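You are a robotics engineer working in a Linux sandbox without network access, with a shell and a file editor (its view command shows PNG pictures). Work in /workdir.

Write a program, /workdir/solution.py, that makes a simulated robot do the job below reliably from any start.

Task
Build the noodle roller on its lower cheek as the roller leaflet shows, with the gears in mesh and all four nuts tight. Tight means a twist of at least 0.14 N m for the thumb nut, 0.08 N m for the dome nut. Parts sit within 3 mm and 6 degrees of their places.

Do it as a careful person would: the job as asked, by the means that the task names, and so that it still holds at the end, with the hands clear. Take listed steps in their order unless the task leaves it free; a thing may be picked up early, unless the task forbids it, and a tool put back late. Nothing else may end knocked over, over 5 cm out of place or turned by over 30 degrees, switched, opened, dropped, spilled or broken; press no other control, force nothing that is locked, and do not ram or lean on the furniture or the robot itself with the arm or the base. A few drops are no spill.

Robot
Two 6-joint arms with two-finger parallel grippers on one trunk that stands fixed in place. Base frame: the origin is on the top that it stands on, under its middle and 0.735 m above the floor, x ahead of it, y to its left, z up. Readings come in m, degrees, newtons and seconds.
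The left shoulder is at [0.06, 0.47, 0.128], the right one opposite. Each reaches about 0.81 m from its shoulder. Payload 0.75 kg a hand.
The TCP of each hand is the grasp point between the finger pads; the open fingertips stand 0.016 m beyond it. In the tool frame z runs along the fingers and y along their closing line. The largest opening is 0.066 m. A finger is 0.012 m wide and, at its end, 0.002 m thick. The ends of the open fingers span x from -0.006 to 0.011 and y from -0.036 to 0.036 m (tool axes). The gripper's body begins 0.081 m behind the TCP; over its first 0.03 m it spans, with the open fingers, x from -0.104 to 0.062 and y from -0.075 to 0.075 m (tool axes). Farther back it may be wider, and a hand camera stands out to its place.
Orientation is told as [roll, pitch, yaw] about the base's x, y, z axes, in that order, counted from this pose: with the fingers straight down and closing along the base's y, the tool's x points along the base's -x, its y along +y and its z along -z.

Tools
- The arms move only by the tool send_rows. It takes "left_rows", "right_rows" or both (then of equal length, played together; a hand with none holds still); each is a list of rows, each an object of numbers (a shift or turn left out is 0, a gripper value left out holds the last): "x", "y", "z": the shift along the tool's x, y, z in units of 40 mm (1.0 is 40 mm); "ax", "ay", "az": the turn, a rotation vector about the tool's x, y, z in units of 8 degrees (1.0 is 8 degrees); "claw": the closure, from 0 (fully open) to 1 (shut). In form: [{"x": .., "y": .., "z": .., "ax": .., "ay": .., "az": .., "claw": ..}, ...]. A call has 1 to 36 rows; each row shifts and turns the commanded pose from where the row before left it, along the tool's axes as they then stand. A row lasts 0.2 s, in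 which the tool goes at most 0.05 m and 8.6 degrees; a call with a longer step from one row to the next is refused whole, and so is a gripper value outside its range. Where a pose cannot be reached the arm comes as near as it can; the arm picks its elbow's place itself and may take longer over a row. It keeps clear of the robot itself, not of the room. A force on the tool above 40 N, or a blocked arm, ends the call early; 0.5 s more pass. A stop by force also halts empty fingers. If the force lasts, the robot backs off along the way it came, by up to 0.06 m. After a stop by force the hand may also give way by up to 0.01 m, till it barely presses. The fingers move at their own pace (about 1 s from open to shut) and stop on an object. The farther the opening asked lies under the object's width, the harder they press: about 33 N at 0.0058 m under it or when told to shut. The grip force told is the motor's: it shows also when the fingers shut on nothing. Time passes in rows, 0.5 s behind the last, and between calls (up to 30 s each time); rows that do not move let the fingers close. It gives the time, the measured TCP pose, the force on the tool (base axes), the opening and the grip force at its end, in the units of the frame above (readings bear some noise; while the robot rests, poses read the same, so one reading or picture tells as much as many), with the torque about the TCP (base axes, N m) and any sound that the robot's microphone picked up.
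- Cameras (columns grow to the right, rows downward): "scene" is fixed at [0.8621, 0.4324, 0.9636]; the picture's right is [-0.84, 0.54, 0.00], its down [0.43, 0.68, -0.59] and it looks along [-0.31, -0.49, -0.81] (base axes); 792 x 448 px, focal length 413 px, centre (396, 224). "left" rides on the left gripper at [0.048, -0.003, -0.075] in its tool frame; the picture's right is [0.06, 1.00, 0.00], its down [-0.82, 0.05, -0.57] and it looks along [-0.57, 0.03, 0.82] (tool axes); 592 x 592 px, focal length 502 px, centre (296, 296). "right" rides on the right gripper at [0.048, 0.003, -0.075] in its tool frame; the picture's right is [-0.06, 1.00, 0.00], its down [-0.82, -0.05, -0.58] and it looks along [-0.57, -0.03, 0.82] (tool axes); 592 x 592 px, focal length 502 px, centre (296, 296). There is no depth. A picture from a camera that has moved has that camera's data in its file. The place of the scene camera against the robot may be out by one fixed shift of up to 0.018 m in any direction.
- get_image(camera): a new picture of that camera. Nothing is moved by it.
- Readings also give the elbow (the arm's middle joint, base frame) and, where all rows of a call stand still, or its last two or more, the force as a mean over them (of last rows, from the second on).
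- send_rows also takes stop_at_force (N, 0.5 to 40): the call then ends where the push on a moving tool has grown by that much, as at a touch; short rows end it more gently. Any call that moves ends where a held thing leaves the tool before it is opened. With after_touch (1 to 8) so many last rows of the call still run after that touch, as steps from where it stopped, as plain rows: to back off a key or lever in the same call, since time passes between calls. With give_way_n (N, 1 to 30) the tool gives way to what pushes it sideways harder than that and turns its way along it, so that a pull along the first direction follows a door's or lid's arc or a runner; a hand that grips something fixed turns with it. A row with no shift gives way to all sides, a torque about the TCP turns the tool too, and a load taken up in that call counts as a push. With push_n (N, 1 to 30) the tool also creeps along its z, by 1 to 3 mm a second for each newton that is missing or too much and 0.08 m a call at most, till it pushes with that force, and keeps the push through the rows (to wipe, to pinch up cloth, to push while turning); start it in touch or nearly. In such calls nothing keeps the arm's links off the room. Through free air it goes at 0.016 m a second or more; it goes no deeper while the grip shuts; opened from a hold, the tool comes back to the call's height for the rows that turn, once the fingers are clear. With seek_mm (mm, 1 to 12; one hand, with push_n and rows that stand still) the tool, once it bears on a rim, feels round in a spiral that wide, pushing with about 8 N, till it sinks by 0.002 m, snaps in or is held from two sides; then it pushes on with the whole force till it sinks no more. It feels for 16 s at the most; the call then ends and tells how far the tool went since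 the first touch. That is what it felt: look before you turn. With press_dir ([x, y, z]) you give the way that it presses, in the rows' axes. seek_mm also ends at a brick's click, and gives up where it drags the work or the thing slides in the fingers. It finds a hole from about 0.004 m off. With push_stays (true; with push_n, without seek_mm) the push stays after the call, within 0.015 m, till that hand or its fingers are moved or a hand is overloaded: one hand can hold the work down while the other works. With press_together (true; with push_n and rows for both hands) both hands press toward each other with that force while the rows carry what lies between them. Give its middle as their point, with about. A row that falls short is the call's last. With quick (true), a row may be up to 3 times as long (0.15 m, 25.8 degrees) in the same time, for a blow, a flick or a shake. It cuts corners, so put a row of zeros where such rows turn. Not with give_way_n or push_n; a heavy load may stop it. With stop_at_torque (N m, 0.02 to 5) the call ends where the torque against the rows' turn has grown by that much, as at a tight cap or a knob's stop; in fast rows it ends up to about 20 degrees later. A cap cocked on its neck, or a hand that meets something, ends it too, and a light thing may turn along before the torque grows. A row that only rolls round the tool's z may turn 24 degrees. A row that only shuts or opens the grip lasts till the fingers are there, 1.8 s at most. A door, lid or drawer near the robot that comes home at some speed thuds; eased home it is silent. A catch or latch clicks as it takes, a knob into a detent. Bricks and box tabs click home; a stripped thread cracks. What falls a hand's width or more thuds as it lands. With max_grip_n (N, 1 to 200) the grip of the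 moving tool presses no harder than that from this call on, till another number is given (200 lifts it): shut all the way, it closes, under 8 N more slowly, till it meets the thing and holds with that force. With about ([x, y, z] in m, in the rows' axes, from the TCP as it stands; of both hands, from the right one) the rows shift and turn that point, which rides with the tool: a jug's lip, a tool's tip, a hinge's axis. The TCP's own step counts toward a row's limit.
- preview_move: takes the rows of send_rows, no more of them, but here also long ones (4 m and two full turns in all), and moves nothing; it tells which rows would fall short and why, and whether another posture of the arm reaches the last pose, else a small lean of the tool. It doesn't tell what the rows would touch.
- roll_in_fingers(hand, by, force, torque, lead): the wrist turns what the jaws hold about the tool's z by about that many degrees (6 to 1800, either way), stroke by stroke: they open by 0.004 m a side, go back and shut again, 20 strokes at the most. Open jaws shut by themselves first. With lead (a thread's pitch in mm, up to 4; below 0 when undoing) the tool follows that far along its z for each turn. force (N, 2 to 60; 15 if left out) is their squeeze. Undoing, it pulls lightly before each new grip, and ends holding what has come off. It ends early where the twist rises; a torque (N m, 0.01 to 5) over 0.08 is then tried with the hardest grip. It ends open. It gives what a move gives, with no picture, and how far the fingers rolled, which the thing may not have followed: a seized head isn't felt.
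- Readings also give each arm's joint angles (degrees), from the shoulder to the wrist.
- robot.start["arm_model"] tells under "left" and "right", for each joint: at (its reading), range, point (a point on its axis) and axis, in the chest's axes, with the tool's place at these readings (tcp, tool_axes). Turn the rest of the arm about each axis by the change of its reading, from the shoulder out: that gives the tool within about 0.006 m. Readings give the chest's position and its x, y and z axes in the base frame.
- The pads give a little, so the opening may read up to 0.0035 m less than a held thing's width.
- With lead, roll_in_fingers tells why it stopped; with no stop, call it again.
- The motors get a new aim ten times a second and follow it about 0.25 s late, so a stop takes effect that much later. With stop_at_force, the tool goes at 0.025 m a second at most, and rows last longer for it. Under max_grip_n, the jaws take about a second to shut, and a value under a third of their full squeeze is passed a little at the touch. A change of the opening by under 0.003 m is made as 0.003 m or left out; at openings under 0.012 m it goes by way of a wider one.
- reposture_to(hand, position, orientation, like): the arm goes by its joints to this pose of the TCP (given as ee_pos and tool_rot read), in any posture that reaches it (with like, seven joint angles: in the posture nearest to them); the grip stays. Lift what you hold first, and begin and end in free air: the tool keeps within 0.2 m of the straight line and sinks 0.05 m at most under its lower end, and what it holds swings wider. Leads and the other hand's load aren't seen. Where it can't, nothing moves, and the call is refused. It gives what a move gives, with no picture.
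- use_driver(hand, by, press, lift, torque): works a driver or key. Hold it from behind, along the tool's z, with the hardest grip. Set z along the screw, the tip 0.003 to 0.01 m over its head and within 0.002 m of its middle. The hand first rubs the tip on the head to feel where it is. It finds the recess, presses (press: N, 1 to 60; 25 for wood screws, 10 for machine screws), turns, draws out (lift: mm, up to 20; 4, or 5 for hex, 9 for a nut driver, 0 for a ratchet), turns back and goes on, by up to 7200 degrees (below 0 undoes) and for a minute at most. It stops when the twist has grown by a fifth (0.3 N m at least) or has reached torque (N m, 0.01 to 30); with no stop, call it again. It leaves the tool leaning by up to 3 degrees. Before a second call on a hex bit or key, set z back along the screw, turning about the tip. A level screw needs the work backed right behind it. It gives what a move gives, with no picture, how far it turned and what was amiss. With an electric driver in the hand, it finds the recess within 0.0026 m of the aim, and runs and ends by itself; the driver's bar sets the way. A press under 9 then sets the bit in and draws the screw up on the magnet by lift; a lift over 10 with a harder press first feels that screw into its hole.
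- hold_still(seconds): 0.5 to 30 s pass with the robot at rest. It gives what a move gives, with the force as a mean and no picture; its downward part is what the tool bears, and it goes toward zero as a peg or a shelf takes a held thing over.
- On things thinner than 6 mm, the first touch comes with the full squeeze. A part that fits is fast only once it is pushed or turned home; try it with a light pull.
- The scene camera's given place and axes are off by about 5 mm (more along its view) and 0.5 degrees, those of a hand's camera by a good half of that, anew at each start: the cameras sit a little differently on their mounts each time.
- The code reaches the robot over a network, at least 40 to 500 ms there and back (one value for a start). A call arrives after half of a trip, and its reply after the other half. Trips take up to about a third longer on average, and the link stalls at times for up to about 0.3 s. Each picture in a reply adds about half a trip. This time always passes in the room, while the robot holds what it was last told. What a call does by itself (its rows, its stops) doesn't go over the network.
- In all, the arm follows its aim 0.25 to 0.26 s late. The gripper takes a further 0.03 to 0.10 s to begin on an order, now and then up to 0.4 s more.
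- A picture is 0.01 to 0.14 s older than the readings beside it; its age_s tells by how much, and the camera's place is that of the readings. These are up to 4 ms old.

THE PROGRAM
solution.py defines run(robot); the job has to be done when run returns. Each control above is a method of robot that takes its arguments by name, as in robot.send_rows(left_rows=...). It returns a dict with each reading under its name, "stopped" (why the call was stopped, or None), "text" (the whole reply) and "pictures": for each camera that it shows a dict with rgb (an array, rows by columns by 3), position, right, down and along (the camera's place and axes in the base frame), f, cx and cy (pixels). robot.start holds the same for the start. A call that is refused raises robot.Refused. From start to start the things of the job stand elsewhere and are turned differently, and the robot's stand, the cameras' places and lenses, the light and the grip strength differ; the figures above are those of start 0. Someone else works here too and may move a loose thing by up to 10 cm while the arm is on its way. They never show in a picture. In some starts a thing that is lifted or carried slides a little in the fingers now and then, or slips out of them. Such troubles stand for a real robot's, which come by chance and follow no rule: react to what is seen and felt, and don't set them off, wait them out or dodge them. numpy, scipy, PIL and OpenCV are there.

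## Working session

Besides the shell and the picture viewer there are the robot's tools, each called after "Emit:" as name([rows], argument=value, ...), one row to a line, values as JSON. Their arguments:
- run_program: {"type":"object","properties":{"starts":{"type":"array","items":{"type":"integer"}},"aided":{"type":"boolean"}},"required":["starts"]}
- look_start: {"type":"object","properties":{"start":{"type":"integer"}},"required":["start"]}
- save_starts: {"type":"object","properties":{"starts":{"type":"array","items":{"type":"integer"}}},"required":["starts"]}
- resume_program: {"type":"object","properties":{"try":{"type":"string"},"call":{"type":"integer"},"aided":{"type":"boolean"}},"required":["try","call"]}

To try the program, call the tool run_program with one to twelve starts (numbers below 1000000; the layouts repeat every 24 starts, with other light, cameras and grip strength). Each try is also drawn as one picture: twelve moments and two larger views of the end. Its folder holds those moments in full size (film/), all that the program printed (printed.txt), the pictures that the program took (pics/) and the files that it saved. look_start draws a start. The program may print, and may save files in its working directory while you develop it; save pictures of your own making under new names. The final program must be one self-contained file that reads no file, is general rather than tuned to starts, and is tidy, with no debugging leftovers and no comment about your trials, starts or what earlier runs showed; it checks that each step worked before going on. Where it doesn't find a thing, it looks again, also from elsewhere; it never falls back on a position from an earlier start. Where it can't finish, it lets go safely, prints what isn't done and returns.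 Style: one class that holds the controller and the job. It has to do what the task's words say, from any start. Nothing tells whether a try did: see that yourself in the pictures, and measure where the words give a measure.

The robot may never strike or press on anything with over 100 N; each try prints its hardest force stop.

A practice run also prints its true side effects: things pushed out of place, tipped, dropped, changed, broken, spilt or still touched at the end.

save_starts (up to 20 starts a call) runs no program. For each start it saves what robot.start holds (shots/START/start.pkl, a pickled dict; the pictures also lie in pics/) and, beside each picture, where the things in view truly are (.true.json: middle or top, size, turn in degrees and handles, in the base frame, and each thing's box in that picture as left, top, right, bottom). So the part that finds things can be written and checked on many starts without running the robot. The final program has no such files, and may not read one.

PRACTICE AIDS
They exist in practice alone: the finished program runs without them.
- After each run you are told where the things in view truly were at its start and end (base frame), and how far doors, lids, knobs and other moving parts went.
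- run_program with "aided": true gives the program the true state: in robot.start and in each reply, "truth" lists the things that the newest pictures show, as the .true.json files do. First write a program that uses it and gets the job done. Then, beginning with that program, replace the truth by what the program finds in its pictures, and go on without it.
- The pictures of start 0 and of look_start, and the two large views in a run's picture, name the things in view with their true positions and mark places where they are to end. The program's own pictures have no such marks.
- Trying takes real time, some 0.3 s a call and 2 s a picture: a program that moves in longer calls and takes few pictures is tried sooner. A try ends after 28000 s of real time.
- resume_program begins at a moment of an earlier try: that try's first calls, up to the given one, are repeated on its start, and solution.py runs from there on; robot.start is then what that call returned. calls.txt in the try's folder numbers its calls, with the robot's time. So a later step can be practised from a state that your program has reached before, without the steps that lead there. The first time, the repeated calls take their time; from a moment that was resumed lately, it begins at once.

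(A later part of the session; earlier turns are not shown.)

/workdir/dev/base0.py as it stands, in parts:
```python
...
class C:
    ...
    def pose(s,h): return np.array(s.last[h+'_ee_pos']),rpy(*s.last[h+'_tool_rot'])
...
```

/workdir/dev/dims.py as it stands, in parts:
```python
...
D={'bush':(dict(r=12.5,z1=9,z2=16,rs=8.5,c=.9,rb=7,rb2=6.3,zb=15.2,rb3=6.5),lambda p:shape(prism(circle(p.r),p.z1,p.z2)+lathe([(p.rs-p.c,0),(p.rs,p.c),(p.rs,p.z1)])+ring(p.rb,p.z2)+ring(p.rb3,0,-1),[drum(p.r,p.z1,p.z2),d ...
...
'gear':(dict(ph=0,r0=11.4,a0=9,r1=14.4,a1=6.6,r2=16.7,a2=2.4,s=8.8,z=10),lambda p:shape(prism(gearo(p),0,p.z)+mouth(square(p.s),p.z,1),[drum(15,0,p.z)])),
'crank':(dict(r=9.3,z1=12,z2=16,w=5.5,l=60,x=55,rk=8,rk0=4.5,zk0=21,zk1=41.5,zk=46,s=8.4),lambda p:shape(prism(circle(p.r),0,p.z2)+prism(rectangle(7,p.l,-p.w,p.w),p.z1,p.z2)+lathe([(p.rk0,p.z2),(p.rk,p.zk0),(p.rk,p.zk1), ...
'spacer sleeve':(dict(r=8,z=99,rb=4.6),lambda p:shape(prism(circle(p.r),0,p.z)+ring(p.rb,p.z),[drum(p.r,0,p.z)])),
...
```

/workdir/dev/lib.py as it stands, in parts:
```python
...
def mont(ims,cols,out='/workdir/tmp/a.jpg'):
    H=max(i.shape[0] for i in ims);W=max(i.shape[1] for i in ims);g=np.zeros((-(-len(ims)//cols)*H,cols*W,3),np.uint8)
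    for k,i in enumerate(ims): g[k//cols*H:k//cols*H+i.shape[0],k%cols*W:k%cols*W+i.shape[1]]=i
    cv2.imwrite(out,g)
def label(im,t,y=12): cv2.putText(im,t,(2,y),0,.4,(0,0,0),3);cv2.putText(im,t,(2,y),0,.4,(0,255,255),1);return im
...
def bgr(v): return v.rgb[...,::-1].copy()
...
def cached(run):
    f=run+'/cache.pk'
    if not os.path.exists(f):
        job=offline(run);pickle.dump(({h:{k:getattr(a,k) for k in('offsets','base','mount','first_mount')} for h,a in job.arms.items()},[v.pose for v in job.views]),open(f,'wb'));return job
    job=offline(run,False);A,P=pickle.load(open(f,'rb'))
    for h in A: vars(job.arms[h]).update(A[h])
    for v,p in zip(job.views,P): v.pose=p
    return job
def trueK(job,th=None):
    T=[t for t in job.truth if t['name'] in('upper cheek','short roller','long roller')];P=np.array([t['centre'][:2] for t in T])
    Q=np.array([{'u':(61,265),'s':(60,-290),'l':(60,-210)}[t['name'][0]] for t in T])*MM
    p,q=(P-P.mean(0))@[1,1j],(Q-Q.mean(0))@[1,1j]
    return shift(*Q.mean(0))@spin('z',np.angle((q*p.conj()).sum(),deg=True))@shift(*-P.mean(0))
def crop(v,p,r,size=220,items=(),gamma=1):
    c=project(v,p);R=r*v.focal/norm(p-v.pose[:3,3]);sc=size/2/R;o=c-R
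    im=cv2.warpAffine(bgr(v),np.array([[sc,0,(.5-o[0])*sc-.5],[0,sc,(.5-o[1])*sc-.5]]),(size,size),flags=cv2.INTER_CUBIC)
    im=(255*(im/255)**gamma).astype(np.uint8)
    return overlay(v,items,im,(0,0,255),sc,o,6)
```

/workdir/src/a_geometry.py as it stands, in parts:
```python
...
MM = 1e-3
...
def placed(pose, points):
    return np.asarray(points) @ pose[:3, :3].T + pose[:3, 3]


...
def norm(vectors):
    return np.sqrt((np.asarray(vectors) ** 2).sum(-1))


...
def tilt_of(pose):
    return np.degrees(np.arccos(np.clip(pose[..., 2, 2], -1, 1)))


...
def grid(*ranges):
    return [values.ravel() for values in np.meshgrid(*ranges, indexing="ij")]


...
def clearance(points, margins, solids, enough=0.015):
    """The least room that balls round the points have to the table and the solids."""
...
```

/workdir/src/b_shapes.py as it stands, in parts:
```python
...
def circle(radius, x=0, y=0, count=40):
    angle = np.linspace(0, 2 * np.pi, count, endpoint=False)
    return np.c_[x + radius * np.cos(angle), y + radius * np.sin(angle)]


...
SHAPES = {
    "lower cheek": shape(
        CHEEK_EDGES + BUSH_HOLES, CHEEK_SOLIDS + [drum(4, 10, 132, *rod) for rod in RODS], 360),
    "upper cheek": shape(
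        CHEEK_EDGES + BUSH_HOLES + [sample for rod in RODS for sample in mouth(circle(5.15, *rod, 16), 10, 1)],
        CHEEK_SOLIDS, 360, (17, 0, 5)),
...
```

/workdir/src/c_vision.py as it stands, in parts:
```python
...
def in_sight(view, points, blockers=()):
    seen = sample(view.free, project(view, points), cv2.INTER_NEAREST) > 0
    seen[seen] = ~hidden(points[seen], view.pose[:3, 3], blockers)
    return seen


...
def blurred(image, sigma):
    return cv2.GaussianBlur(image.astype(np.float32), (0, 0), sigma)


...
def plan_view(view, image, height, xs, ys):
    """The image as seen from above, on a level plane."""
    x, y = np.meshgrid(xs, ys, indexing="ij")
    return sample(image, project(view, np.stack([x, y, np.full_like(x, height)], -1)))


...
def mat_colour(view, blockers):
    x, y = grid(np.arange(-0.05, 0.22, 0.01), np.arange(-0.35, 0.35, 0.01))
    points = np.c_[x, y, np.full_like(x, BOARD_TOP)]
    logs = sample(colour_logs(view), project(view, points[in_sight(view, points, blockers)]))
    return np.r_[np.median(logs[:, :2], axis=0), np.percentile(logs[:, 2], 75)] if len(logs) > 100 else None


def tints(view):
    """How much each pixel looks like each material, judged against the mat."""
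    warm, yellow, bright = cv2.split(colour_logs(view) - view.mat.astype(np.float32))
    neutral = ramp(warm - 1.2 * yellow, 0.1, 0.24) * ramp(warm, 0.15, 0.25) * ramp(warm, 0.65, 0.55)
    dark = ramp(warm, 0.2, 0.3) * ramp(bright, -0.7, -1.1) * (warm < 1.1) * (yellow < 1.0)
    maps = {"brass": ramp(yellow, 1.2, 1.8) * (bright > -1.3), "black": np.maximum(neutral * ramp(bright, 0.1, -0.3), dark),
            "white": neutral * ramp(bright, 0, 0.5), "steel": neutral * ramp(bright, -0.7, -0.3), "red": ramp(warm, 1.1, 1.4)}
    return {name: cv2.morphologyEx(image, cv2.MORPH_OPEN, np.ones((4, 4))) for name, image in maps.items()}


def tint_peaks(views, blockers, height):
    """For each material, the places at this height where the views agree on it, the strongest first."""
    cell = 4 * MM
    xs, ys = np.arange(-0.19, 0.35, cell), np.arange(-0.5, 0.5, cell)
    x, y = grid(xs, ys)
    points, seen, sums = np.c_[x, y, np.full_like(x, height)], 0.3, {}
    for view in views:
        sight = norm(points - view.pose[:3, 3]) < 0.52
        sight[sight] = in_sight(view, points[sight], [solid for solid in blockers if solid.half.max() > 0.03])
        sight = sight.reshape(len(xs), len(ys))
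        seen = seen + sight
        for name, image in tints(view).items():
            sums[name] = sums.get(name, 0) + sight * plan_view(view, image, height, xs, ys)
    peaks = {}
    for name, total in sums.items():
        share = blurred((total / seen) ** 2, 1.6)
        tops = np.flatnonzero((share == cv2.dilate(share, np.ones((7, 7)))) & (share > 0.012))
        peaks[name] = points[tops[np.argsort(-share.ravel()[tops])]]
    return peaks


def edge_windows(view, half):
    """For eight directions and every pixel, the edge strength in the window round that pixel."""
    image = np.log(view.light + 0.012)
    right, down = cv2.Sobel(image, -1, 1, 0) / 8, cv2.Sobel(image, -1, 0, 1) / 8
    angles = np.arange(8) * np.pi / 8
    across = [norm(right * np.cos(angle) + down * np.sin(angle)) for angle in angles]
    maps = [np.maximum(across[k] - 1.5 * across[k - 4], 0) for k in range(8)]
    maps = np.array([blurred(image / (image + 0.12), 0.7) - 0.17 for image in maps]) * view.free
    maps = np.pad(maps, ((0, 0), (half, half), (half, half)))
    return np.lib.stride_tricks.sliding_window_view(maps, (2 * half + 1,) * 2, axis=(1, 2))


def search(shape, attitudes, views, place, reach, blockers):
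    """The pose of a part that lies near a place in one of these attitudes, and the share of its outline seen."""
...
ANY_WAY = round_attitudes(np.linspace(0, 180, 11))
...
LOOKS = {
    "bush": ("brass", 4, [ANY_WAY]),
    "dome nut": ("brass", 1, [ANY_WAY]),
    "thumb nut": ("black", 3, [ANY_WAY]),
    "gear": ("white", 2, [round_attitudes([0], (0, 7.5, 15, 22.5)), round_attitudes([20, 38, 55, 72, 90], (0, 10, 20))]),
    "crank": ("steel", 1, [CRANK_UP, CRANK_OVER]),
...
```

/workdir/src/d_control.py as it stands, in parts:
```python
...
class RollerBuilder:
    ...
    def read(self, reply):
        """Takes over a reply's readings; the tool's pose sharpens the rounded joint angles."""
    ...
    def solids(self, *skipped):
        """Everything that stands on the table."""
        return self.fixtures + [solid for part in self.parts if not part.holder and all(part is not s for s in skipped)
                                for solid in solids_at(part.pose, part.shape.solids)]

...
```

View /workdir/start0/pics/000_scene.png

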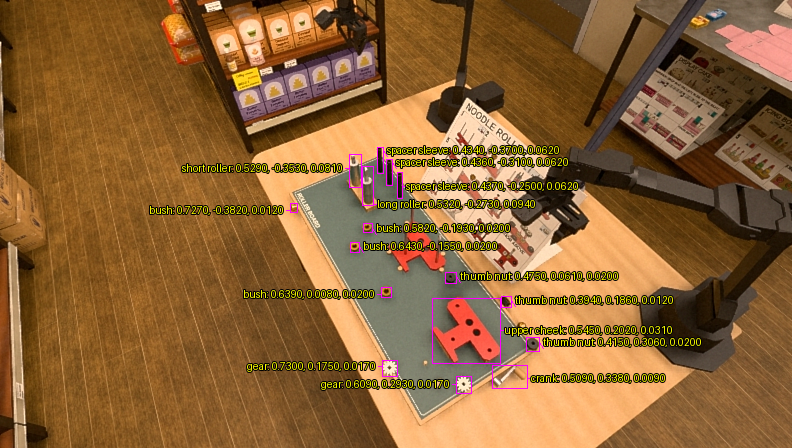

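View /workdir/tmp/d0.jpg

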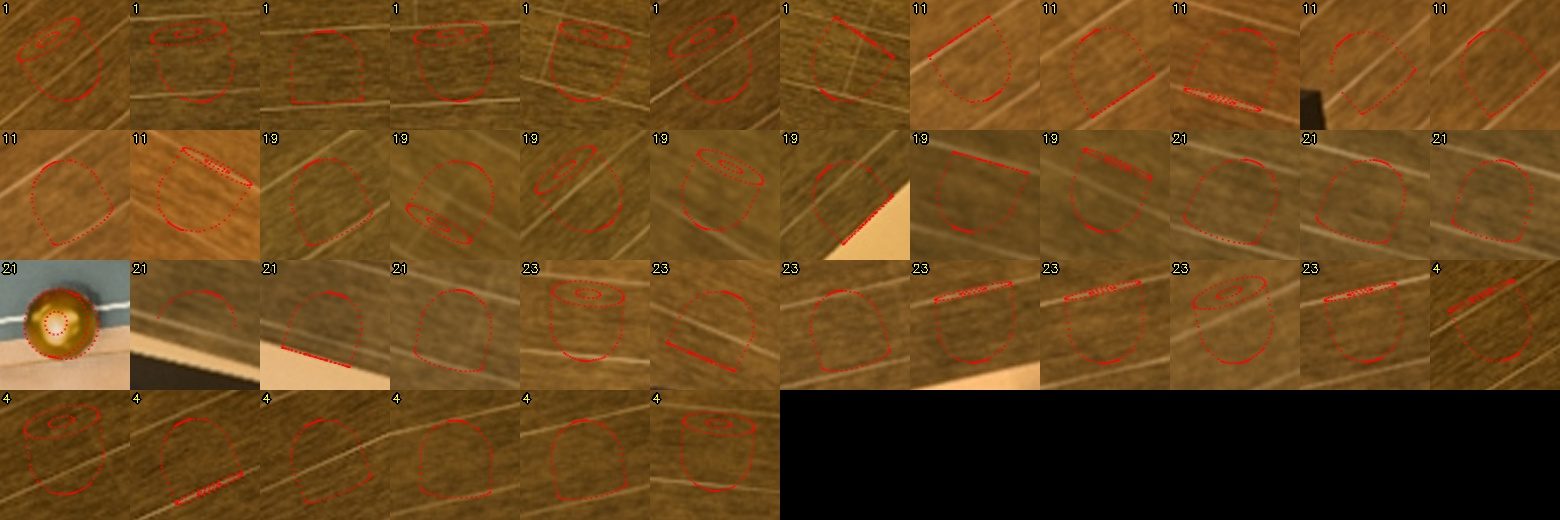

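```bash
cd /workdir && cat tmp/o0 tmp/o1; cat > tmp/t.py <<'E'
exec(open('dev/lib.py').read())
job=cached('runs/010_start2')
mont([cv2.resize(bgr(v),(280,280),interpolation=cv2.INTER_AREA) for v in job.views[:28]],7)
E
python3 tmp/t.py
```

```text
runs/010_start1 1.4 {'brass': 28, 'black': 9, 'white': 26, 'steel': 29, 'red': 21}
    bush 3s 0.43 0.42 0.41 0.44 0.59 0.52 0.43;    dome nut 2s 0.39(T142) 0.39(T139) 0.47(T54) 0.51(T140) 0.41(T142) 0.40(T141) 0.39(T125);    thumb nut 2s 0.78* 0.77* 0.71* 0.31 0.42;    gear 4s 0.38 0.87* 0.38 0.33;    crank 24s 0.31 0.50 0.28 0.44 0.44 0.39 0.38;
runs/010_start11 1.1 {'brass': 22, 'black': 18, 'white': 18, 'steel': 19, 'red': 14}
    bush 3s 0.39 0.39 0.41 0.56 0.38 0.50 0.55;    dome nut 2s 0.50(T121) 0.40(T63) 0.37(T68) 0.50(T55) 0.37(T54) 0.36(T48) 0.35(T137);    thumb nut 1s 0.76* 0.70* 0.75* 0.49 0.55;    gear 4s 0.36 0.38 0.30 0.87*;    crank 20s 0.42 0.41 0.46 0.32 0.37 0.50 0.38;
runs/010_start19 1.0 {'brass': 28, 'black': 10, 'white': 37, 'steel': 43, 'red': 18}
    bush 3s 0.49 0.43 0.47 0.45 0.36 0.47 0.39;    dome nut 2s 0.46(T50) 0.47(T66) 0.36(T139) 0.33(T142) 0.46(T66) 0.50(T120) 0.46(T127);    thumb nut 1s 0.75* 0.79* 0.78* 0.33 0.57;    gear 4s 0.38 0.33 0.34 0.32;    crank 22s 0.29 0.52 0.43 0.38 0.30 0.33 0.44;
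runs/010_start21 1.0 {'brass': 27, 'black': 12, 'white': 17, 'steel': 19, 'red': 18}
    bush 2s 0.41 0.57 0.39 0.38 0.41 0.50 0.45;    dome nut 1s 0.42(T49) 0.44(T49) 0.43(T49) 0.42(T164) 0.56(T52) 0.53(T68) 0.45(T48);    thumb nut 2s 0.75* 0.73* 0.73* 0.45 0.42;    gear 3s 0.36 0.31 0.26 0.28;    crank 19s 0.37 0.36 0.43 0.44 0.37 0.38 0.32;
runs/010_start23 1.0 {'brass': 24, 'black': 13, 'white': 15, 'steel': 21, 'red': 19}
    bush 2s 0.40 0.39 0.35 0.56 0.55 0.48 0.56;    dome nut 2s 0.48(T141) 0.46(T58) 0.37(T48) 0.55(T122) 0.39(T124) 0.36(T139) 0.53(T125);    thumb nut 1s 0.77* 0.75* 0.49[2,5/46] 0.43 0.56;    gear 4s 0.36 0.41 0.34 0.45;    crank 21s 0.38 0.32 0.31 0.56 0.44 0.41 0.40;
runs/010_start4 1.1 {'brass': 32, 'black': 12, 'white': 23, 'steel': 28, 'red': 16}
    bush 3s 0.52 0.53 0.58 0.59 0.50 0.53 0.40;    dome nut 2s 0.48(T130) 0.47(T144) 0.54(T65) 0.45(T52) 0.38(T51) 0.37(T49) 0.42(T140);    thumb nut 2s 0.79* 0.75* 0.74* 0.37 0.34;    gear 4s 0.34 0.36 0.39 0.35;    crank 21s 0.40 0.36 0.36 0.50 0.37 0.41 0.37;
runs/010_start10 1.3 {'brass': 33, 'black': 12, 'white': 17, 'steel': 22, 'red': 19}
    bush 3s 0.55 0.52 0.52 0.52 0.40 0.36 0.58;    dome nut 2s 0.60(T54) 0.38(T123) 0.38(T58) 0.54(T54) 0.40(T144) 0.47(T49) 0.57(T125);    thumb nut 2s 0.74* 0.77* 0.76* 0.37 0.39;    gear 5s 0.36 0.33 0.32 0.40;    crank 21s 0.38 0.35 0.36 0.39 0.36 0.39 0.43;
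runs/010_start15 1.1 {'brass': 26, 'black': 9, 'white': 21, 'steel': 22, 'red': 18}
    bush 3s 0.48 0.43 0.40 0.39 0.37 0.47 0.56;    dome nut 2s 0.36(T141) 0.36(T49) 0.37(T54) 0.43(T132) 0.48(T124) 0.33(T49) 0.43(T135);    thumb nut 2s 0.74[1,7/0] 0.81* 0.81* 0.07 0.41;    gear 4s 0.34 0.40 0.43 0.37;    crank 20s 0.36 0.43 0.39 0.50 0.38 0.33 0.40;
runs/010_start2 1.1 {'brass': 24, 'black': 10, 'white': 15, 'steel': 16, 'red': 19}
    bush 2s 0.44[6,177/90] 0.38 0.52 0.76* 0.37 0.65 0.61;    dome nut 1s 0.44 0.50(T139) 0.44(T125) 0.53 0.34(T127) 0.46(T117) 0.50(T67);    thumb nut 1s 0.68[2,8/0] 0.73* 0.72* 0.64 0.34;    gear 4s 0.34 0.30 0.37 0.30;    crank 21s 0.38 0.40 0.37 0.42 0.35 0.37 0.37;
runs/010_start22 1.0 {'brass': 26, 'black': 12, 'white': 21, 'steel': 23, 'red': 18}
    bush 2s 0.50 0.44 0.41 0.39 0.39 0.61 0.54;    dome nut 2s 0.49(T64) 0.46(T120) 0.55(T124) 0.49(T138) 0.52(T64) 0.44(T64) 0.60(T67);    thumb nut 1s 0.73[1,8/0] 0.80* 0.77* 0.76 0.44;    gear 5s 0.30 0.33 0.28 0.37;    crank 21s 0.46 0.40 0.46 0.40 0.40 0.38 0.24;
runs/010_start3 1.0 {'brass': 25, 'black': 11, 'white': 18, 'steel': 22, 'red': 17}
    bush 3s 0.57 0.46 0.80* 0.57 0.52 0.78* 0.39;    dome nut 2s 0.44(T68) 0.44(T148) 0.46 0.56(T68) 0.56(T121) 0.45 0.43(T132);    thumb nut 1s 0.80* 0.74* 0.70* 0.46 0.39;    gear 3s 0.34 0.33 0.43 0.85*;    crank 18s 0.31 0.39 0.36 0.44 0.49 0.39 0.35;
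runs/010_start7 1.1 {'brass': 25, 'black': 12, 'white': 26, 'steel': 37, 'red': 18}
    bush 3s 0.33[3,159/67] 0.59 0.58 0.58 0.41 0.83* 0.56;    dome nut 2s 0.55 0.48(T143) 0.41(T68) 0.55(T68) 0.47(T147) 0.51 0.54(T67);    thumb nut 1s 0.70* 0.77* 0.76* 0.45 0.49;    gear 5s 0.34 0.30 0.36 0.47;    crank 20s 0.37 0.22 0.46 0.40 0.35 0.41 0.52;
```

View /workdir/tmp/a.jpg

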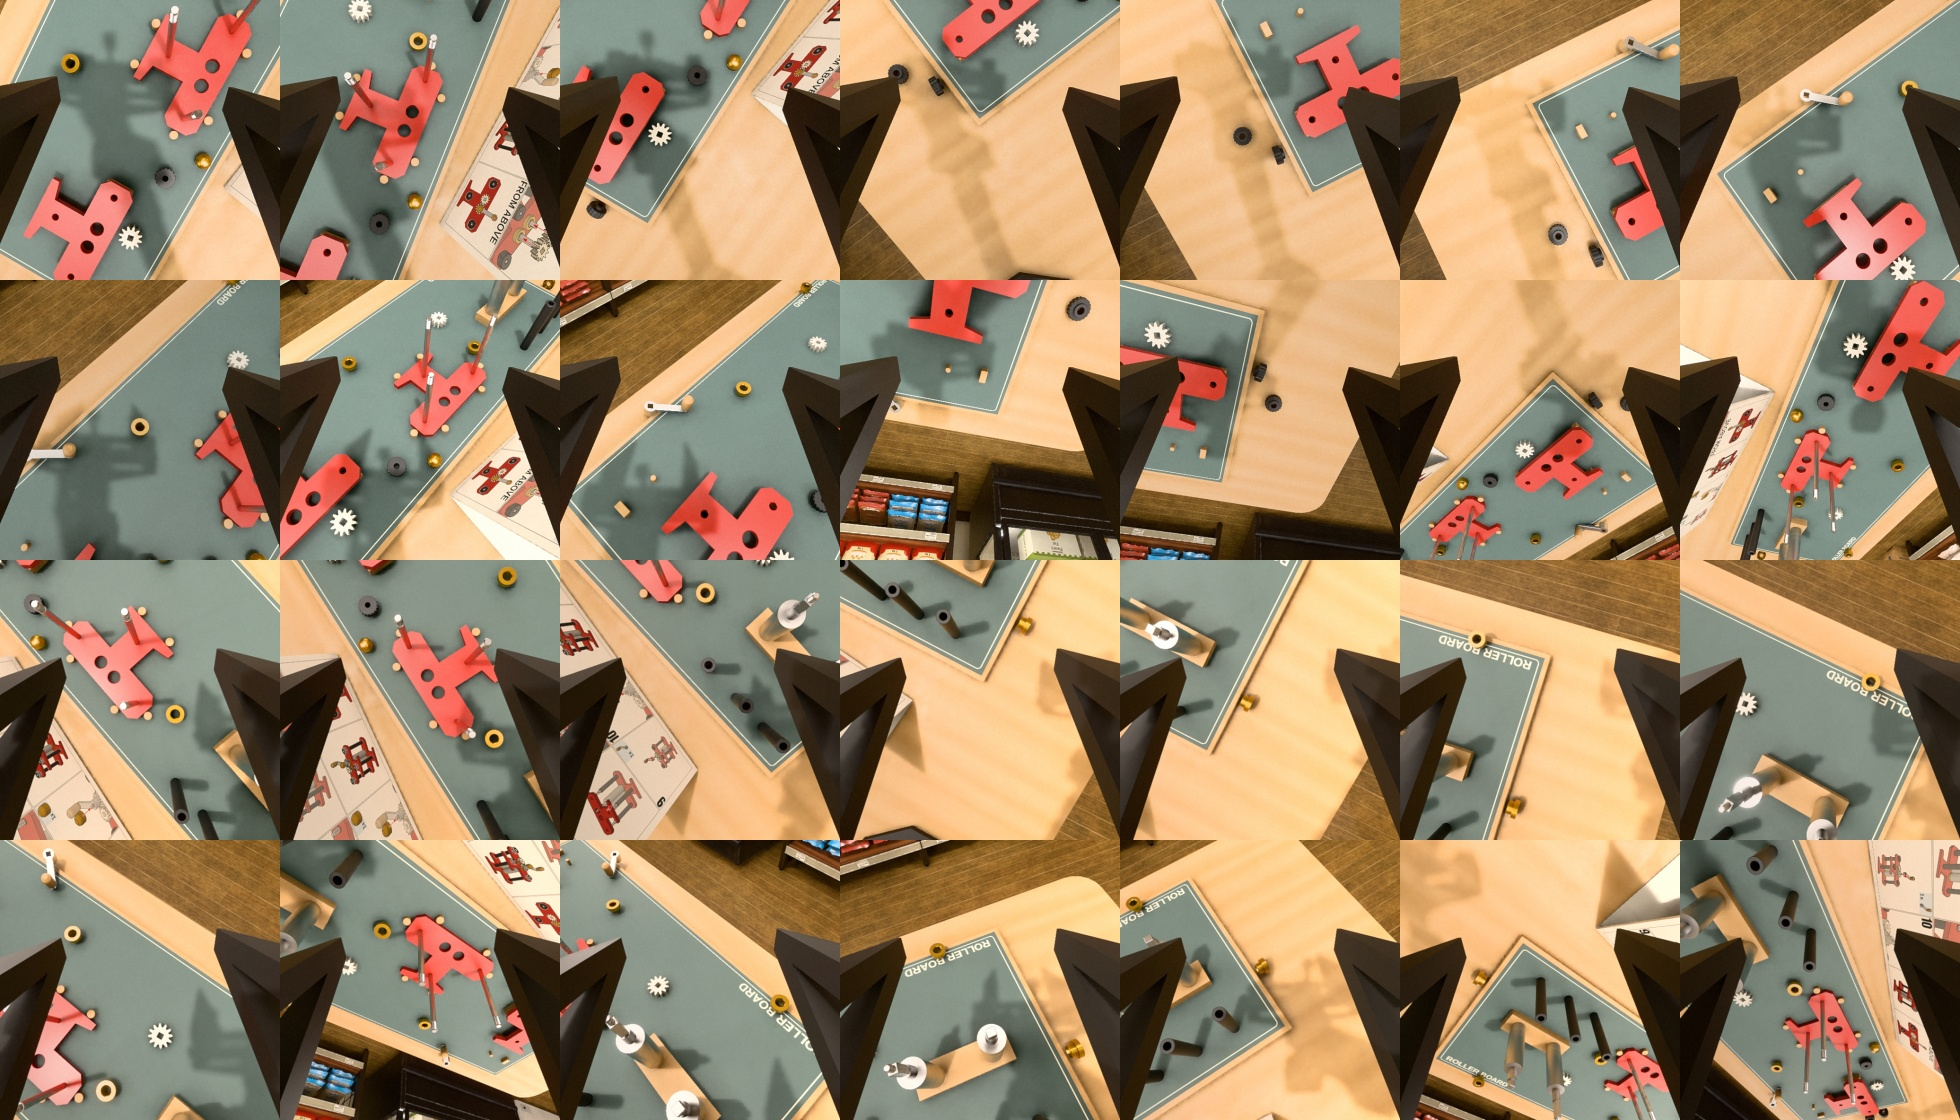

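```bash
cd /workdir && python3 - <<'E'
import re
s=open('src/c_vision.py').read()
a=s.index('def tint_peaks');b=s.index('def edge_windows')
s=s[:a]+'''def tint_peaks(views, blockers, height):
    """For each material, the lone spots at this height where the views agree on it, the strongest first."""
    cell = 4 * MM
    xs, ys = np.arange(-0.23, 0.39, cell), np.arange(-0.54, 0.54, cell)
    x, y = grid(xs, ys)
    points, seen, sums = np.c_[x, y, np.full_like(x, height)], 0, {}
    large = [solid for solid in blockers if solid.half.max() > 0.03]
    for view in views:
        sight = norm(points - view.pose[:3, 3]) < 0.52
        sight[sight] = in_sight(view, points[sight], large)
        sight = sight.reshape(len(xs), len(ys))
        seen = seen + sight
        for name, image in tints(view).items():
            sums[name] = sums.get(name, 0) + sight * plan_view(view, image, height, xs, ys)
    ring = np.float32(np.abs(np.hypot(*np.mgrid[-10:11, -10:11]) - 9) < 1)
    peaks = {}
    for name, total in sums.items():
        around = cv2.filter2D(np.float32((total + 0.01) / (seen + 0.02)) ** 2, -1, ring / ring.sum())
        share = blurred((total / (seen + 0.5)) ** 2, 1.6) - 2.5 * around
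        LOG_MAPS[name] = share
        tops = np.flatnonzero((share == cv2.dilate(share, np.ones((7, 7)))) & (share > 0.005))
        peaks[name] = points[tops[np.argsort(-share.ravel()[tops])]]
    return peaks
LOG_MAPS = {}


'''+s[b:]
open('src/c_vision.py','w').write(s)
E
cat > tmp/t.py <<'E'
exec(open('dev/lib.py').read())
ims=[]
for r in sorted(glob.glob('runs/010*')):
    job=cached(r);K=trueK(job);V=job.views[:28];sol=job.solids();m=None
    for v in V: c=mat_colour(v,sol);m=v.mat=m if c is None else c
    peaks=tint_peaks(V,sol,.018);row=[]
    o=r[14:]
    for kind,(tint,n,sets) in LOOKS.items():
        if kind=='dome nut': continue
        T=[placed(K,t['centre']) for t in job.truth if t['name']==kind];M=LOG_MAPS[tint]
        o+=' |'+tint[:2]+' '+' '.join('%.0f'%(100*M[round((p[0]+.23)/.004),round((p[1]+.54)/.004)])+('*' if min([norm((p-t)[:2]) for t in T]+[9])<(.04 if kind=='crank' else .012) else '') for p in [p for p in peaks[tint] if clearance(p[None],0,sol[1:])>.004][:n+3])
        im=cv2.cvtColor((np.sqrt(np.clip(M,0,1))*255).astype(np.uint8),cv2.COLOR_GRAY2BGR)
        for t in T: cv2.circle(im,(round((t[1]+.54)/.004),round((t[0]+.23)/.004)),9,(0,0,255))
        row.append(im)
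    print(o)
    if len(ims)<20: ims+=row
mont(ims,4)
E
python3 tmp/t.py
```

```text
1 |br 38* 38 26* 18* 16* 7 1 |bl 67* 64* 55* 11 4 3 |wh 65* 61* 43 30 23 |st 74 71 30 27
10 |br 23 14* 13* 6* 6 5* |bl 72* 71* 63* 29 16 2 |wh 58* 54* 44 34 29 |st 63 60 40* 34
11 |br 22 10 9* 8* 7* 5* 1 |bl 73* 70* 67* 22 19 3 |wh 56* 56* 34 30 26 |st 65 61 36* 31
15 |br 33 22* 22* 19* 17 |bl 76* 71* 70* 22 5 2 |wh 62* 57* 39 31 29 |st 70 62 35 29
19 |br 38 26* 20* 12 9* 4 4 |bl 73* 73* 66* 10 5 1 |wh 65* 58* 51 29 28 |st 72 63 40 29
2 |br 41* 24 18* 12* 7* |bl 69* 58* 53* 10 1 1 |wh 48* 46* 29 27 26 |st 61 59 40* 29
21 |br 33 25* 17* 13* 5* 2 1 |bl 73* 72* 71* 11 10 3 |wh 63* 50* 40 25 20 |st 73 56 45* 32
22 |br 21* 19 12* 11* 9* 1 |bl 74* 66* 65* 5 3 3 |wh 70* 61* 48 31 23 |st 72 68 45 40*
23 |br 47 35* 24* 22* 21* 15 11 |bl 69* 67* 65* 29 10 10 |wh 67* 64* 51 41 25 |st 70 68 50 31*
3 |br 29* 28 21* 18* 15* 3 |bl 71* 67* 53* 6 1 1 |wh 63* 52 45* 28 25 |st 76 51 28 25
4 |br 32* 29 29* 27 8* 2 1* |bl 73* 71* 67* 8 2 2 |wh 61* 58* 45 40 37 |st 71 62 47 44
7 |br 50* 25 22* 8* 5* |bl 72* 70* 67* 6 2 1 |wh 61* 52* 48 39 36 |st 74 62 50* 43
```

View /workdir/tmp/a.jpg

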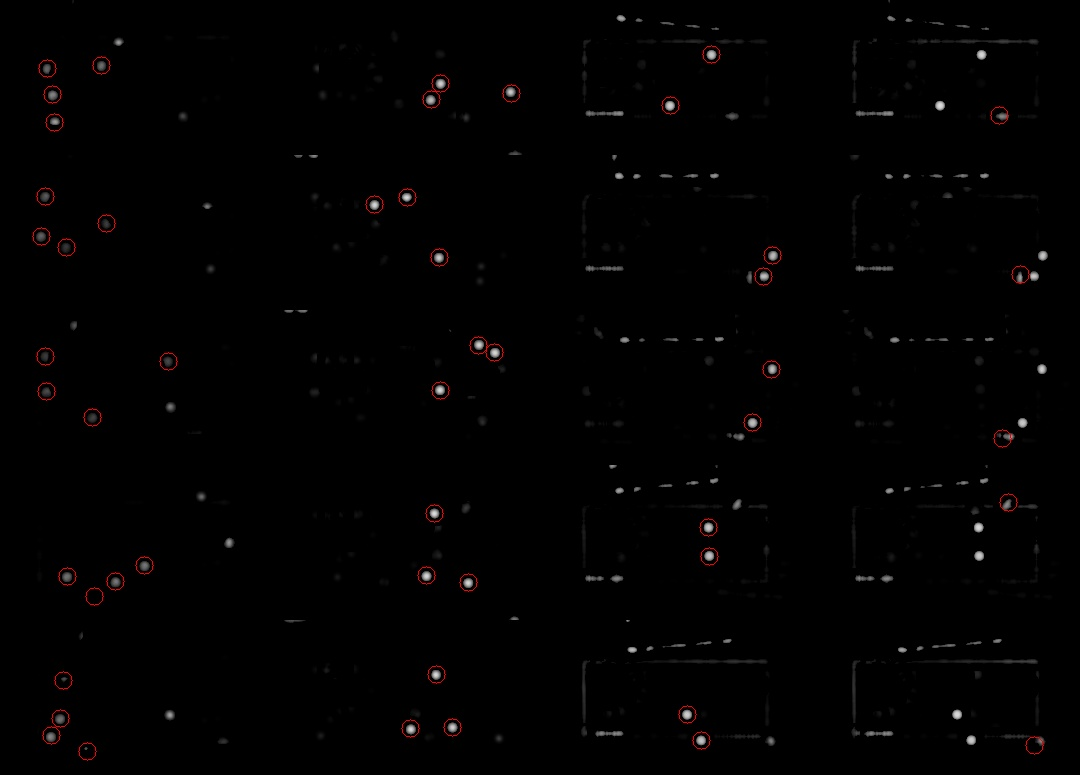

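```bash
cd /workdir && python3 - <<'E'
s=open('src/c_vision.py').read()
a=s.index('    ring = np.float32');b=s.index('        LOG_MAPS[name]')
s=s[:a]+'''    disc, peaks = cv2.getStructuringElement(cv2.MORPH_ELLIPSE, (17, 17)), {}
    for name, total in sums.items():
        expanse = cv2.morphologyEx(np.uint8(blurred((total + 0.01) / (seen + 0.01), 1) > 0.15), cv2.MORPH_OPEN, disc)
        share = blurred((total / (seen + 0.5)) ** 2 * (1 - cv2.dilate(expanse, np.ones((3, 3)))), 1.6)
'''+s[b:]
s=s.replace('''    return {name: cv2.morphologyEx(image, cv2.MORPH_OPEN, np.ones((4, 4))) for name, image in maps.items()}''','''    return {name: cv2.morphologyEx(image, cv2.MORPH_OPEN, np.ones((3, 3) if name == "brass" else (9, 9)))
            for name, image in maps.items()}''')
open('src/c_vision.py','w').write(s)
E
sed -i 's/>.004\]\[:n+3\]/>.004 and distances(p,job.fixtures[-1])>.025][:n+3]/' tmp/t.py; python3 tmp/t.py
```

```text
1 |br 42* 41 28* 18* 17* 8 4 |bl 67* 64* 54* 10 1 1 |wh 59* 52* 13 12 6 |st 73 64 22* 10
10 |br 28 15* 12* 7* 7 6* 3 |bl 71* 71* 63* 59 43 3 |wh 52* 43* 29 17 2 |st 62 60 53 33*
11 |br 26 11 9* 9* 7* 6* 1 |bl 72* 70* 67* 44 43 4 |wh 55* 47* 18 4 4 |st 64 63 34* 7
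15 |br 37 22* 22* 19* 18 12 11 |bl 76* 71* 70* 15 2 |wh 58* 51* 37 29 5 |st 69 58 49 31*
19 |br 35 28* 22* 19 16* 7 6 |bl 72* 71* 65* 11 11 11 |wh 62* 55* 23 8 6 |st 71 60 28* 8
2 |br 42* 26 18* 14* 10 8* 6 |bl 67* 53* 52* 11 1 1 |wh 51* 36* 26 4 |st 64 54 38* 1
21 |br 33 24* 19* 14* 9 6 6* |bl 72* 72* 71* 23 1 1 |wh 54* 43* 11 6 3 |st 70 55 35* 4
22 |br 34 21* 12* 10* 10* 4 3 |bl 71* 64* 62* 4 2 1 |wh 60* 53* 15 3 3 |st 68 66 35* 3
23 |br 46 36* 28 26 25* 23* 20* |bl 70* 70* 64* 44 15 2 |wh 59* 53* 26 6 1 |st 65 63 24* 1
3 |br 31 31* 22* 20* 17* 10 5 |bl 73* 63* 47* 2 1 1 |wh 52 52* 41* 2 2 |st 74 60 48 16
4 |br 42 30* 30* 29 7* 5* 2 |bl 72* 71* 66* 7 2 1 |wh 54* 52* 46 41 5 |st 69 58 57 47*
7 |br 48* 29 23* 8* 5* 5 4 |bl 72* 71* 69* 44 2 2 |wh 51* 44 39* 27 6 |st 72 56 49* 9
```

```bash
cd /workdir && cat > tmp/t.py <<'E'
exec(open('dev/lib.py').read())
ims=[];D={}
for r in sorted(glob.glob('runs/0[01][09]*')):
    job=cached(r);K=trueK(job);V=job.views[:28];sol=job.solids();m=None
    for v in V: c=mat_colour(v,sol);m=v.mat=m if c is None else c
    peaks=tint_peaks(V,sol,.018);sh=SHAPES['dome nut']
    C=[search(sh,ANY_WAY,job.views,p,.012,sol) for p in [p for p in peaks['brass'] if min(norm((placed(K,t['centre'])-p)[:2]) for t in job.truth)>.02][:2]]
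    P,q=max(C,key=lambda c:c[1]);c=placed(P,sh.middle);D[r]=P
    print(r,c*1e3,'%.0f %.2f'%(tilt_of(P),q))
    W=[v for v in job.views if in_sight(v,c[None],sol)[0]]
    v=min(W,key=lambda v:norm(v.pose[:3,3]-c));ims.append(label(crop(v,c,.017,190,[]),r[14:]))
    v=min(W,key=lambda v:(v.pose[2,3]-c[2]));ims.append(label(crop(v,c,.017,190,[]),r[14:]));ims.append(label(crop(v,c,.017,190,[('dome nut',P)]),r[14:]))
mont(ims,9);pickle.dump(D,open('tmp/dome.pk','wb'))
E
python3 tmp/t.py; sed -n 1,200p dev/dims.py | cut -c1-220 | tail -42
```

```text
runs/009_start0 [ 311.29 -199.02   15.05] 66 0.43
runs/009_start5 [184.34 286.85  19.03] 150 0.54
runs/010_start1 [-56.36 -66.31  19.82] 155 0.52
runs/010_start10 [-21.22 287.76  23.3 ] 25 0.75
runs/010_start11 [158.03 140.83  19.43] 156 0.54
runs/010_start15 [ 80.5  372.75  16.55] 164 0.39
runs/010_start19 [148.83 136.75  19.52] 155 0.56
runs/010_start2 [-52.2   99.8   20.97] 162 0.53
runs/010_start21 [-67.66  28.77  17.71] 160 0.43
runs/010_start22 [  70.14 -166.25   16.91] 162 0.44
runs/010_start23 [-130.5   356.69   11.6 ] 120 0.51
runs/010_start3 [118.46  27.17  17.93] 151 0.45
runs/010_start4 [219.48 154.98  20.11] 150 0.56
runs/010_start7 [168.47  54.09  21.86] 107 0.51
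        if n not in sys.argv[1:]: continue
        p=placed(K,t['centre']);sh=D[n][1](Record(**D[n][0]));tall='roller' in n or 'sleeve' in n;q=p+[0,0,.04*tall]
        V=closeups([v for v in job.views[28:] if norm(q-v.pose[:3,3])<.23],q,.1 if tall else .05,4)
        if len(V)<2: continue
        V+=closeups(job.views[:28],q,.1 if tall else .05,4)[:4];V=[v for v in V if in_sight(v,q[None])[0]]
        yaw=t['yaw']+yaw_of(K);mid=np.array([27.5*(n=='crank'),0,{'bush':8,'thumb nut':7.5,'gear':5,'crank':23,'spacer sleeve':49.5,'short roller':67,'long roller':79.5}[n]])*MM;best=(-1,)
        for az in ([0] if t['tilt'] in(0,180) else range(0,360,30 if n!='crank' else 90)):
            P=shift(*p)@spin('z',yaw+az)@spin('y',t['tilt'])@spin('z',-az)@shift(*-mid);P=fit_shape(sh,P,V,[.2,.2,3,1,1,.3] if tall else [10,10,10,2,2,2],(6,4,3,2),[BOARD])
            sc=sum((lambda o:((abs(o[0])<.8)&(o[1]>.1)).sum())(snap(v.light,outline_in(v,sh.edges,P,solids_at(P,sh.solids)),3)) for v in V)
            if sc>best[0]: best=(sc,P)
        items[n].append(Record(V=V,P=best[1],fix=[1e2]*5+[1e9 if t['tilt']==0 and tall else 1e2]))
    for n,q,rad in(('rods',(.02,0,.1),.12),('holes',(.04,.265,.036),.09)):
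        if n in sys.argv[1:]: items[n].append(Record(V=closeups([v for v in job.views if in_sight(v,np.array([q]))[0]],np.array(q),rad,4)[:6],P=np.eye(4),fix=[1e12]*3+[1e2,1e2,1e12]))
ims=[]
for n in sys.argv[1:]:
    p,mk=D[n];keys=list(p)
    for reach in(5,4,3,2,2,1.5):
        sh=mk(Record(**p));dE=[]
        for k in keys:
            for h in(1e-4,-1e-4):
                e=mk(Record(**{**p,k:p[k]+h})).edges
                if len(e)==len(sh.edges): dE.append((e[:,:3]-sh.edges[:,:3])/h*1e-3);break
        lut={tuple(q):i for i,q in enumerate(sh.edges[:,:3])};H=np.eye(len(keys))*5.;b=np.zeros(len(keys))
        for a in items[n]:
            R,JX,JG=[[]],[np.zeros((0,6))],[np.zeros((0,len(keys)))]
            for v in a.V:
                o=outline_in(v,sh.edges,a.P,solids_at(a.P,sh.solids)+FIXTURES[:2])
                if len(o.points)<3: continue
                off,s=snap(v.light,o,reach);w=np.clip(s/.2,0,1)/(1+(off/(reach*.35))**2);idx=[lut[tuple(q)] for q in o.points];f=lambda P:((project(v,P)-o.pixels)*o.normals).sum(1)*w
                R.append(off*w);JX.append(np.array([f(placed(a.P@twist(e*1e-5),o.points))/1e-5 for e in np.eye(6)]).T);JG.append(np.array([f(placed(a.P,o.points+d[idx]))*1e3 for d in dE]).T)
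            R,JX,JG=np.concatenate(R),np.vstack(JX),np.vstack(JG);a.Hi=inverse(JX.T@JX+np.diag(a.fix));a.b=JX.T@R;a.C=JX.T@JG
            H+=JG.T@JG-a.C.T@a.Hi@a.C;b+=JG.T@R-a.C.T@a.Hi@a.b
        d=np.linalg.solve(H,b)
        for k,x in zip(keys,d): p[k]+=x
        for a in items[n]: a.P=a.P@twist(a.Hi@(a.b-a.C@d))
    print(n,len(items[n]),{k:round(float(x),2) for k,x in p.items()},sizes.get(n));sh=mk(Record(**p))
    if 'roller' in n or n in('rods','holes'): print(np.array([np.r_[a.P[:3,3]*1e3,wrapped(yaw_of(a.P),90)] for a in items[n]]).T)
    for a in items[n][:2]:
        for v in a.V[:2]:
            c=placed(a.P,{'rods':(0,.064,.138),'holes':(.03,.265,.036)}.get(n,(0,0,sh.edges[:,2].max()-.02) if sh.middle[2]>.04 else sh.middle));r=.04 if n=='crank' else .025
            im=crop(v,c,r,200,gamma=.7);R=r*v.focal/norm(c-v.pose[:3,3]);dots(im,outline_in(v,sh.edges,a.P,solids_at(a.P,sh.solids)).pixels,(255,0,0),100/R,project(v,c)-R,4);ims.append(im)
mont(ims,8)
```

View /workdir/tmp/a.jpg

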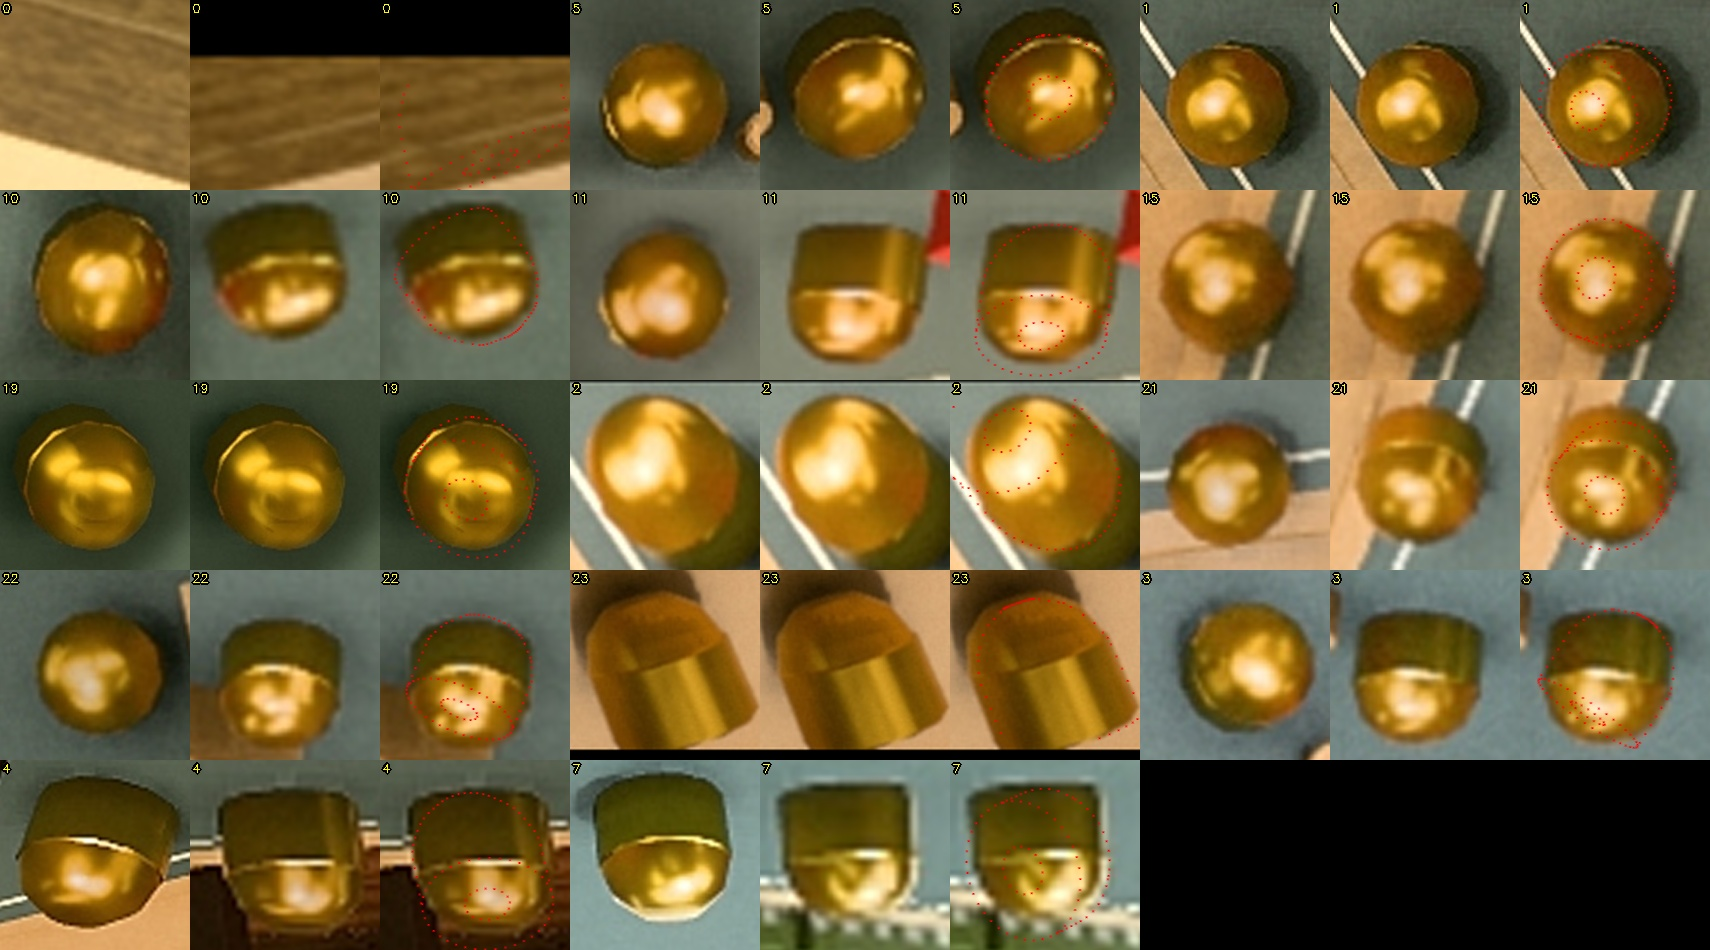

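```bash
cd /workdir && head -22 dev/dims.py | cut -c1-260
```

```text
exec(open('/workdir/dev/lib.py').read())
def ring(r,z,f=1,x=0,y=0): return mouth(circle(r,x,y,24),z,f)
def lathe(pr,x=0,y=0,n=40,**k): return loft([(circle(r,x,y,n),z) for r,z in pr],**k)
def gearo(p): return np.array([(r*np.cos(a),r*np.sin(a)) for m in p.ph+np.arange(0,360,30) for r,o in [(p.r0,-p.a0),(p.r1,-p.a1),(p.r2,-p.a2),(p.r2,p.a2),(p.r1,p.a1),(p.r0,p.a0)] for a in [np.radians(m+o)]])
def roller(p,long):
    e=prism(circle(p.r),p.z0,p.z1)+prism(circle(p.rj,count=24),p.z1,p.z2)+loft([(square(p.s),p.z2),(square(p.s),p.z3-p.c),(square(p.s-2*p.c),p.z3)])
    if long: e+=lathe([(p.rt,p.z3),(p.rt,p.z4-p.ct),(p.rt-p.ct,p.z4)],n=16)
    return shape(e,[drum(p.r,p.z0,p.z1),drum(p.rj,p.z1,p.z2),block((-p.s/2,-p.s/2,p.z2),(p.s/2,p.s/2,p.z3-p.c))]+([drum(p.rt,p.z3,p.z4-p.ct)] if long else []))
D={'bush':(dict(r=12.5,z1=9,z2=16,rs=8.5,c=.9,rb=7,rb2=6.3,zb=15.2,rb3=6.5),lambda p:shape(prism(circle(p.r),p.z1,p.z2)+lathe([(p.rs-p.c,0),(p.rs,p.c),(p.rs,p.z1)])+ring(p.rb,p.z2)+ring(p.rb3,0,-1),[drum(p.r,p.z1,p.z2),drum(p.rs,p.c,p.z1)])),
'thumb nut':(dict(r=13.2,z1=4,z2=15,rs=8,rb=4.3,rb3=4.6),lambda p:shape(prism(circle(p.r),p.z1,p.z2)+prism(circle(p.rs),0,p.z1)+ring(p.rb,p.z2)+ring(p.rb3,0,-1),[drum(p.r,p.z1,p.z2),drum(p.rs,0,p.z1)])),
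'gear':(dict(ph=0,r0=11.4,a0=9,r1=14.4,a1=6.6,r2=16.7,a2=2.4,s=8.8,z=10),lambda p:shape(prism(gearo(p),0,p.z)+mouth(square(p.s),p.z,1),[drum(15,0,p.z)])),
'crank':(dict(r=9.3,z1=12,z2=16,w=5.5,l=60,x=55,rk=8,rk0=4.5,zk0=21,zk1=41.5,zk=46,s=8.4),lambda p:shape(prism(circle(p.r),0,p.z2)+prism(rectangle(7,p.l,-p.w,p.w),p.z1,p.z2)+lathe([(p.rk0,p.z2),(p.rk,p.zk0),(p.rk,p.zk1),(p.rk0,p.zk)],p.x)+mouth(square(p.s),p.z
'spacer sleeve':(dict(r=8,z=99,rb=4.6),lambda p:shape(prism(circle(p.r),0,p.z)+ring(p.rb,p.z),[drum(p.r,0,p.z)])),
'short roller':(dict(r=14,z0=13,z1=103,rj=6,z2=123,s=7.8,c=.5,z3=134),lambda p:roller(p,0)),
'long roller':(dict(r=14,z0=13,z1=103,rj=6,z2=123,s=7.8,c=.5,z3=149,rt=3,ct=1,z4=159),lambda p:roller(p,1)),
'rods':(dict(y=64,x=58,r=3.9,z=145,c=1.2,h=14.4,rh=9.6),lambda p:shape(sum([lathe([(p.r,120),(p.r,p.z-p.c),(p.r-p.c,p.z)],x,y,24,ends=(False,True)) for x,y in((0,p.y),(0,-p.y),(p.x,0))],[])+ring(p.rh,22,1,0,p.h)+ring(p.rh,22,1,0,-p.h),[drum(p.r,22,p.z-p.c,*r) 
'holes':(dict(y=64,x=56,r=4.6,h=14.4,rh=9.6),lambda p:shape(sum([ring(r,36,1,30+x,265+y) for x,y,r in((0,p.y,p.r),(0,-p.y,p.r),(p.x,0,p.r),(0,p.h,p.rh),(0,-p.h,p.rh))],[]),[drum(1,0,1)])),
}
items={k:[] for k in D};sizes={}
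for r in sorted(glob.glob('runs/010*')):
    job=cached(r);K=trueK(job)
    for t in job.truth:
```

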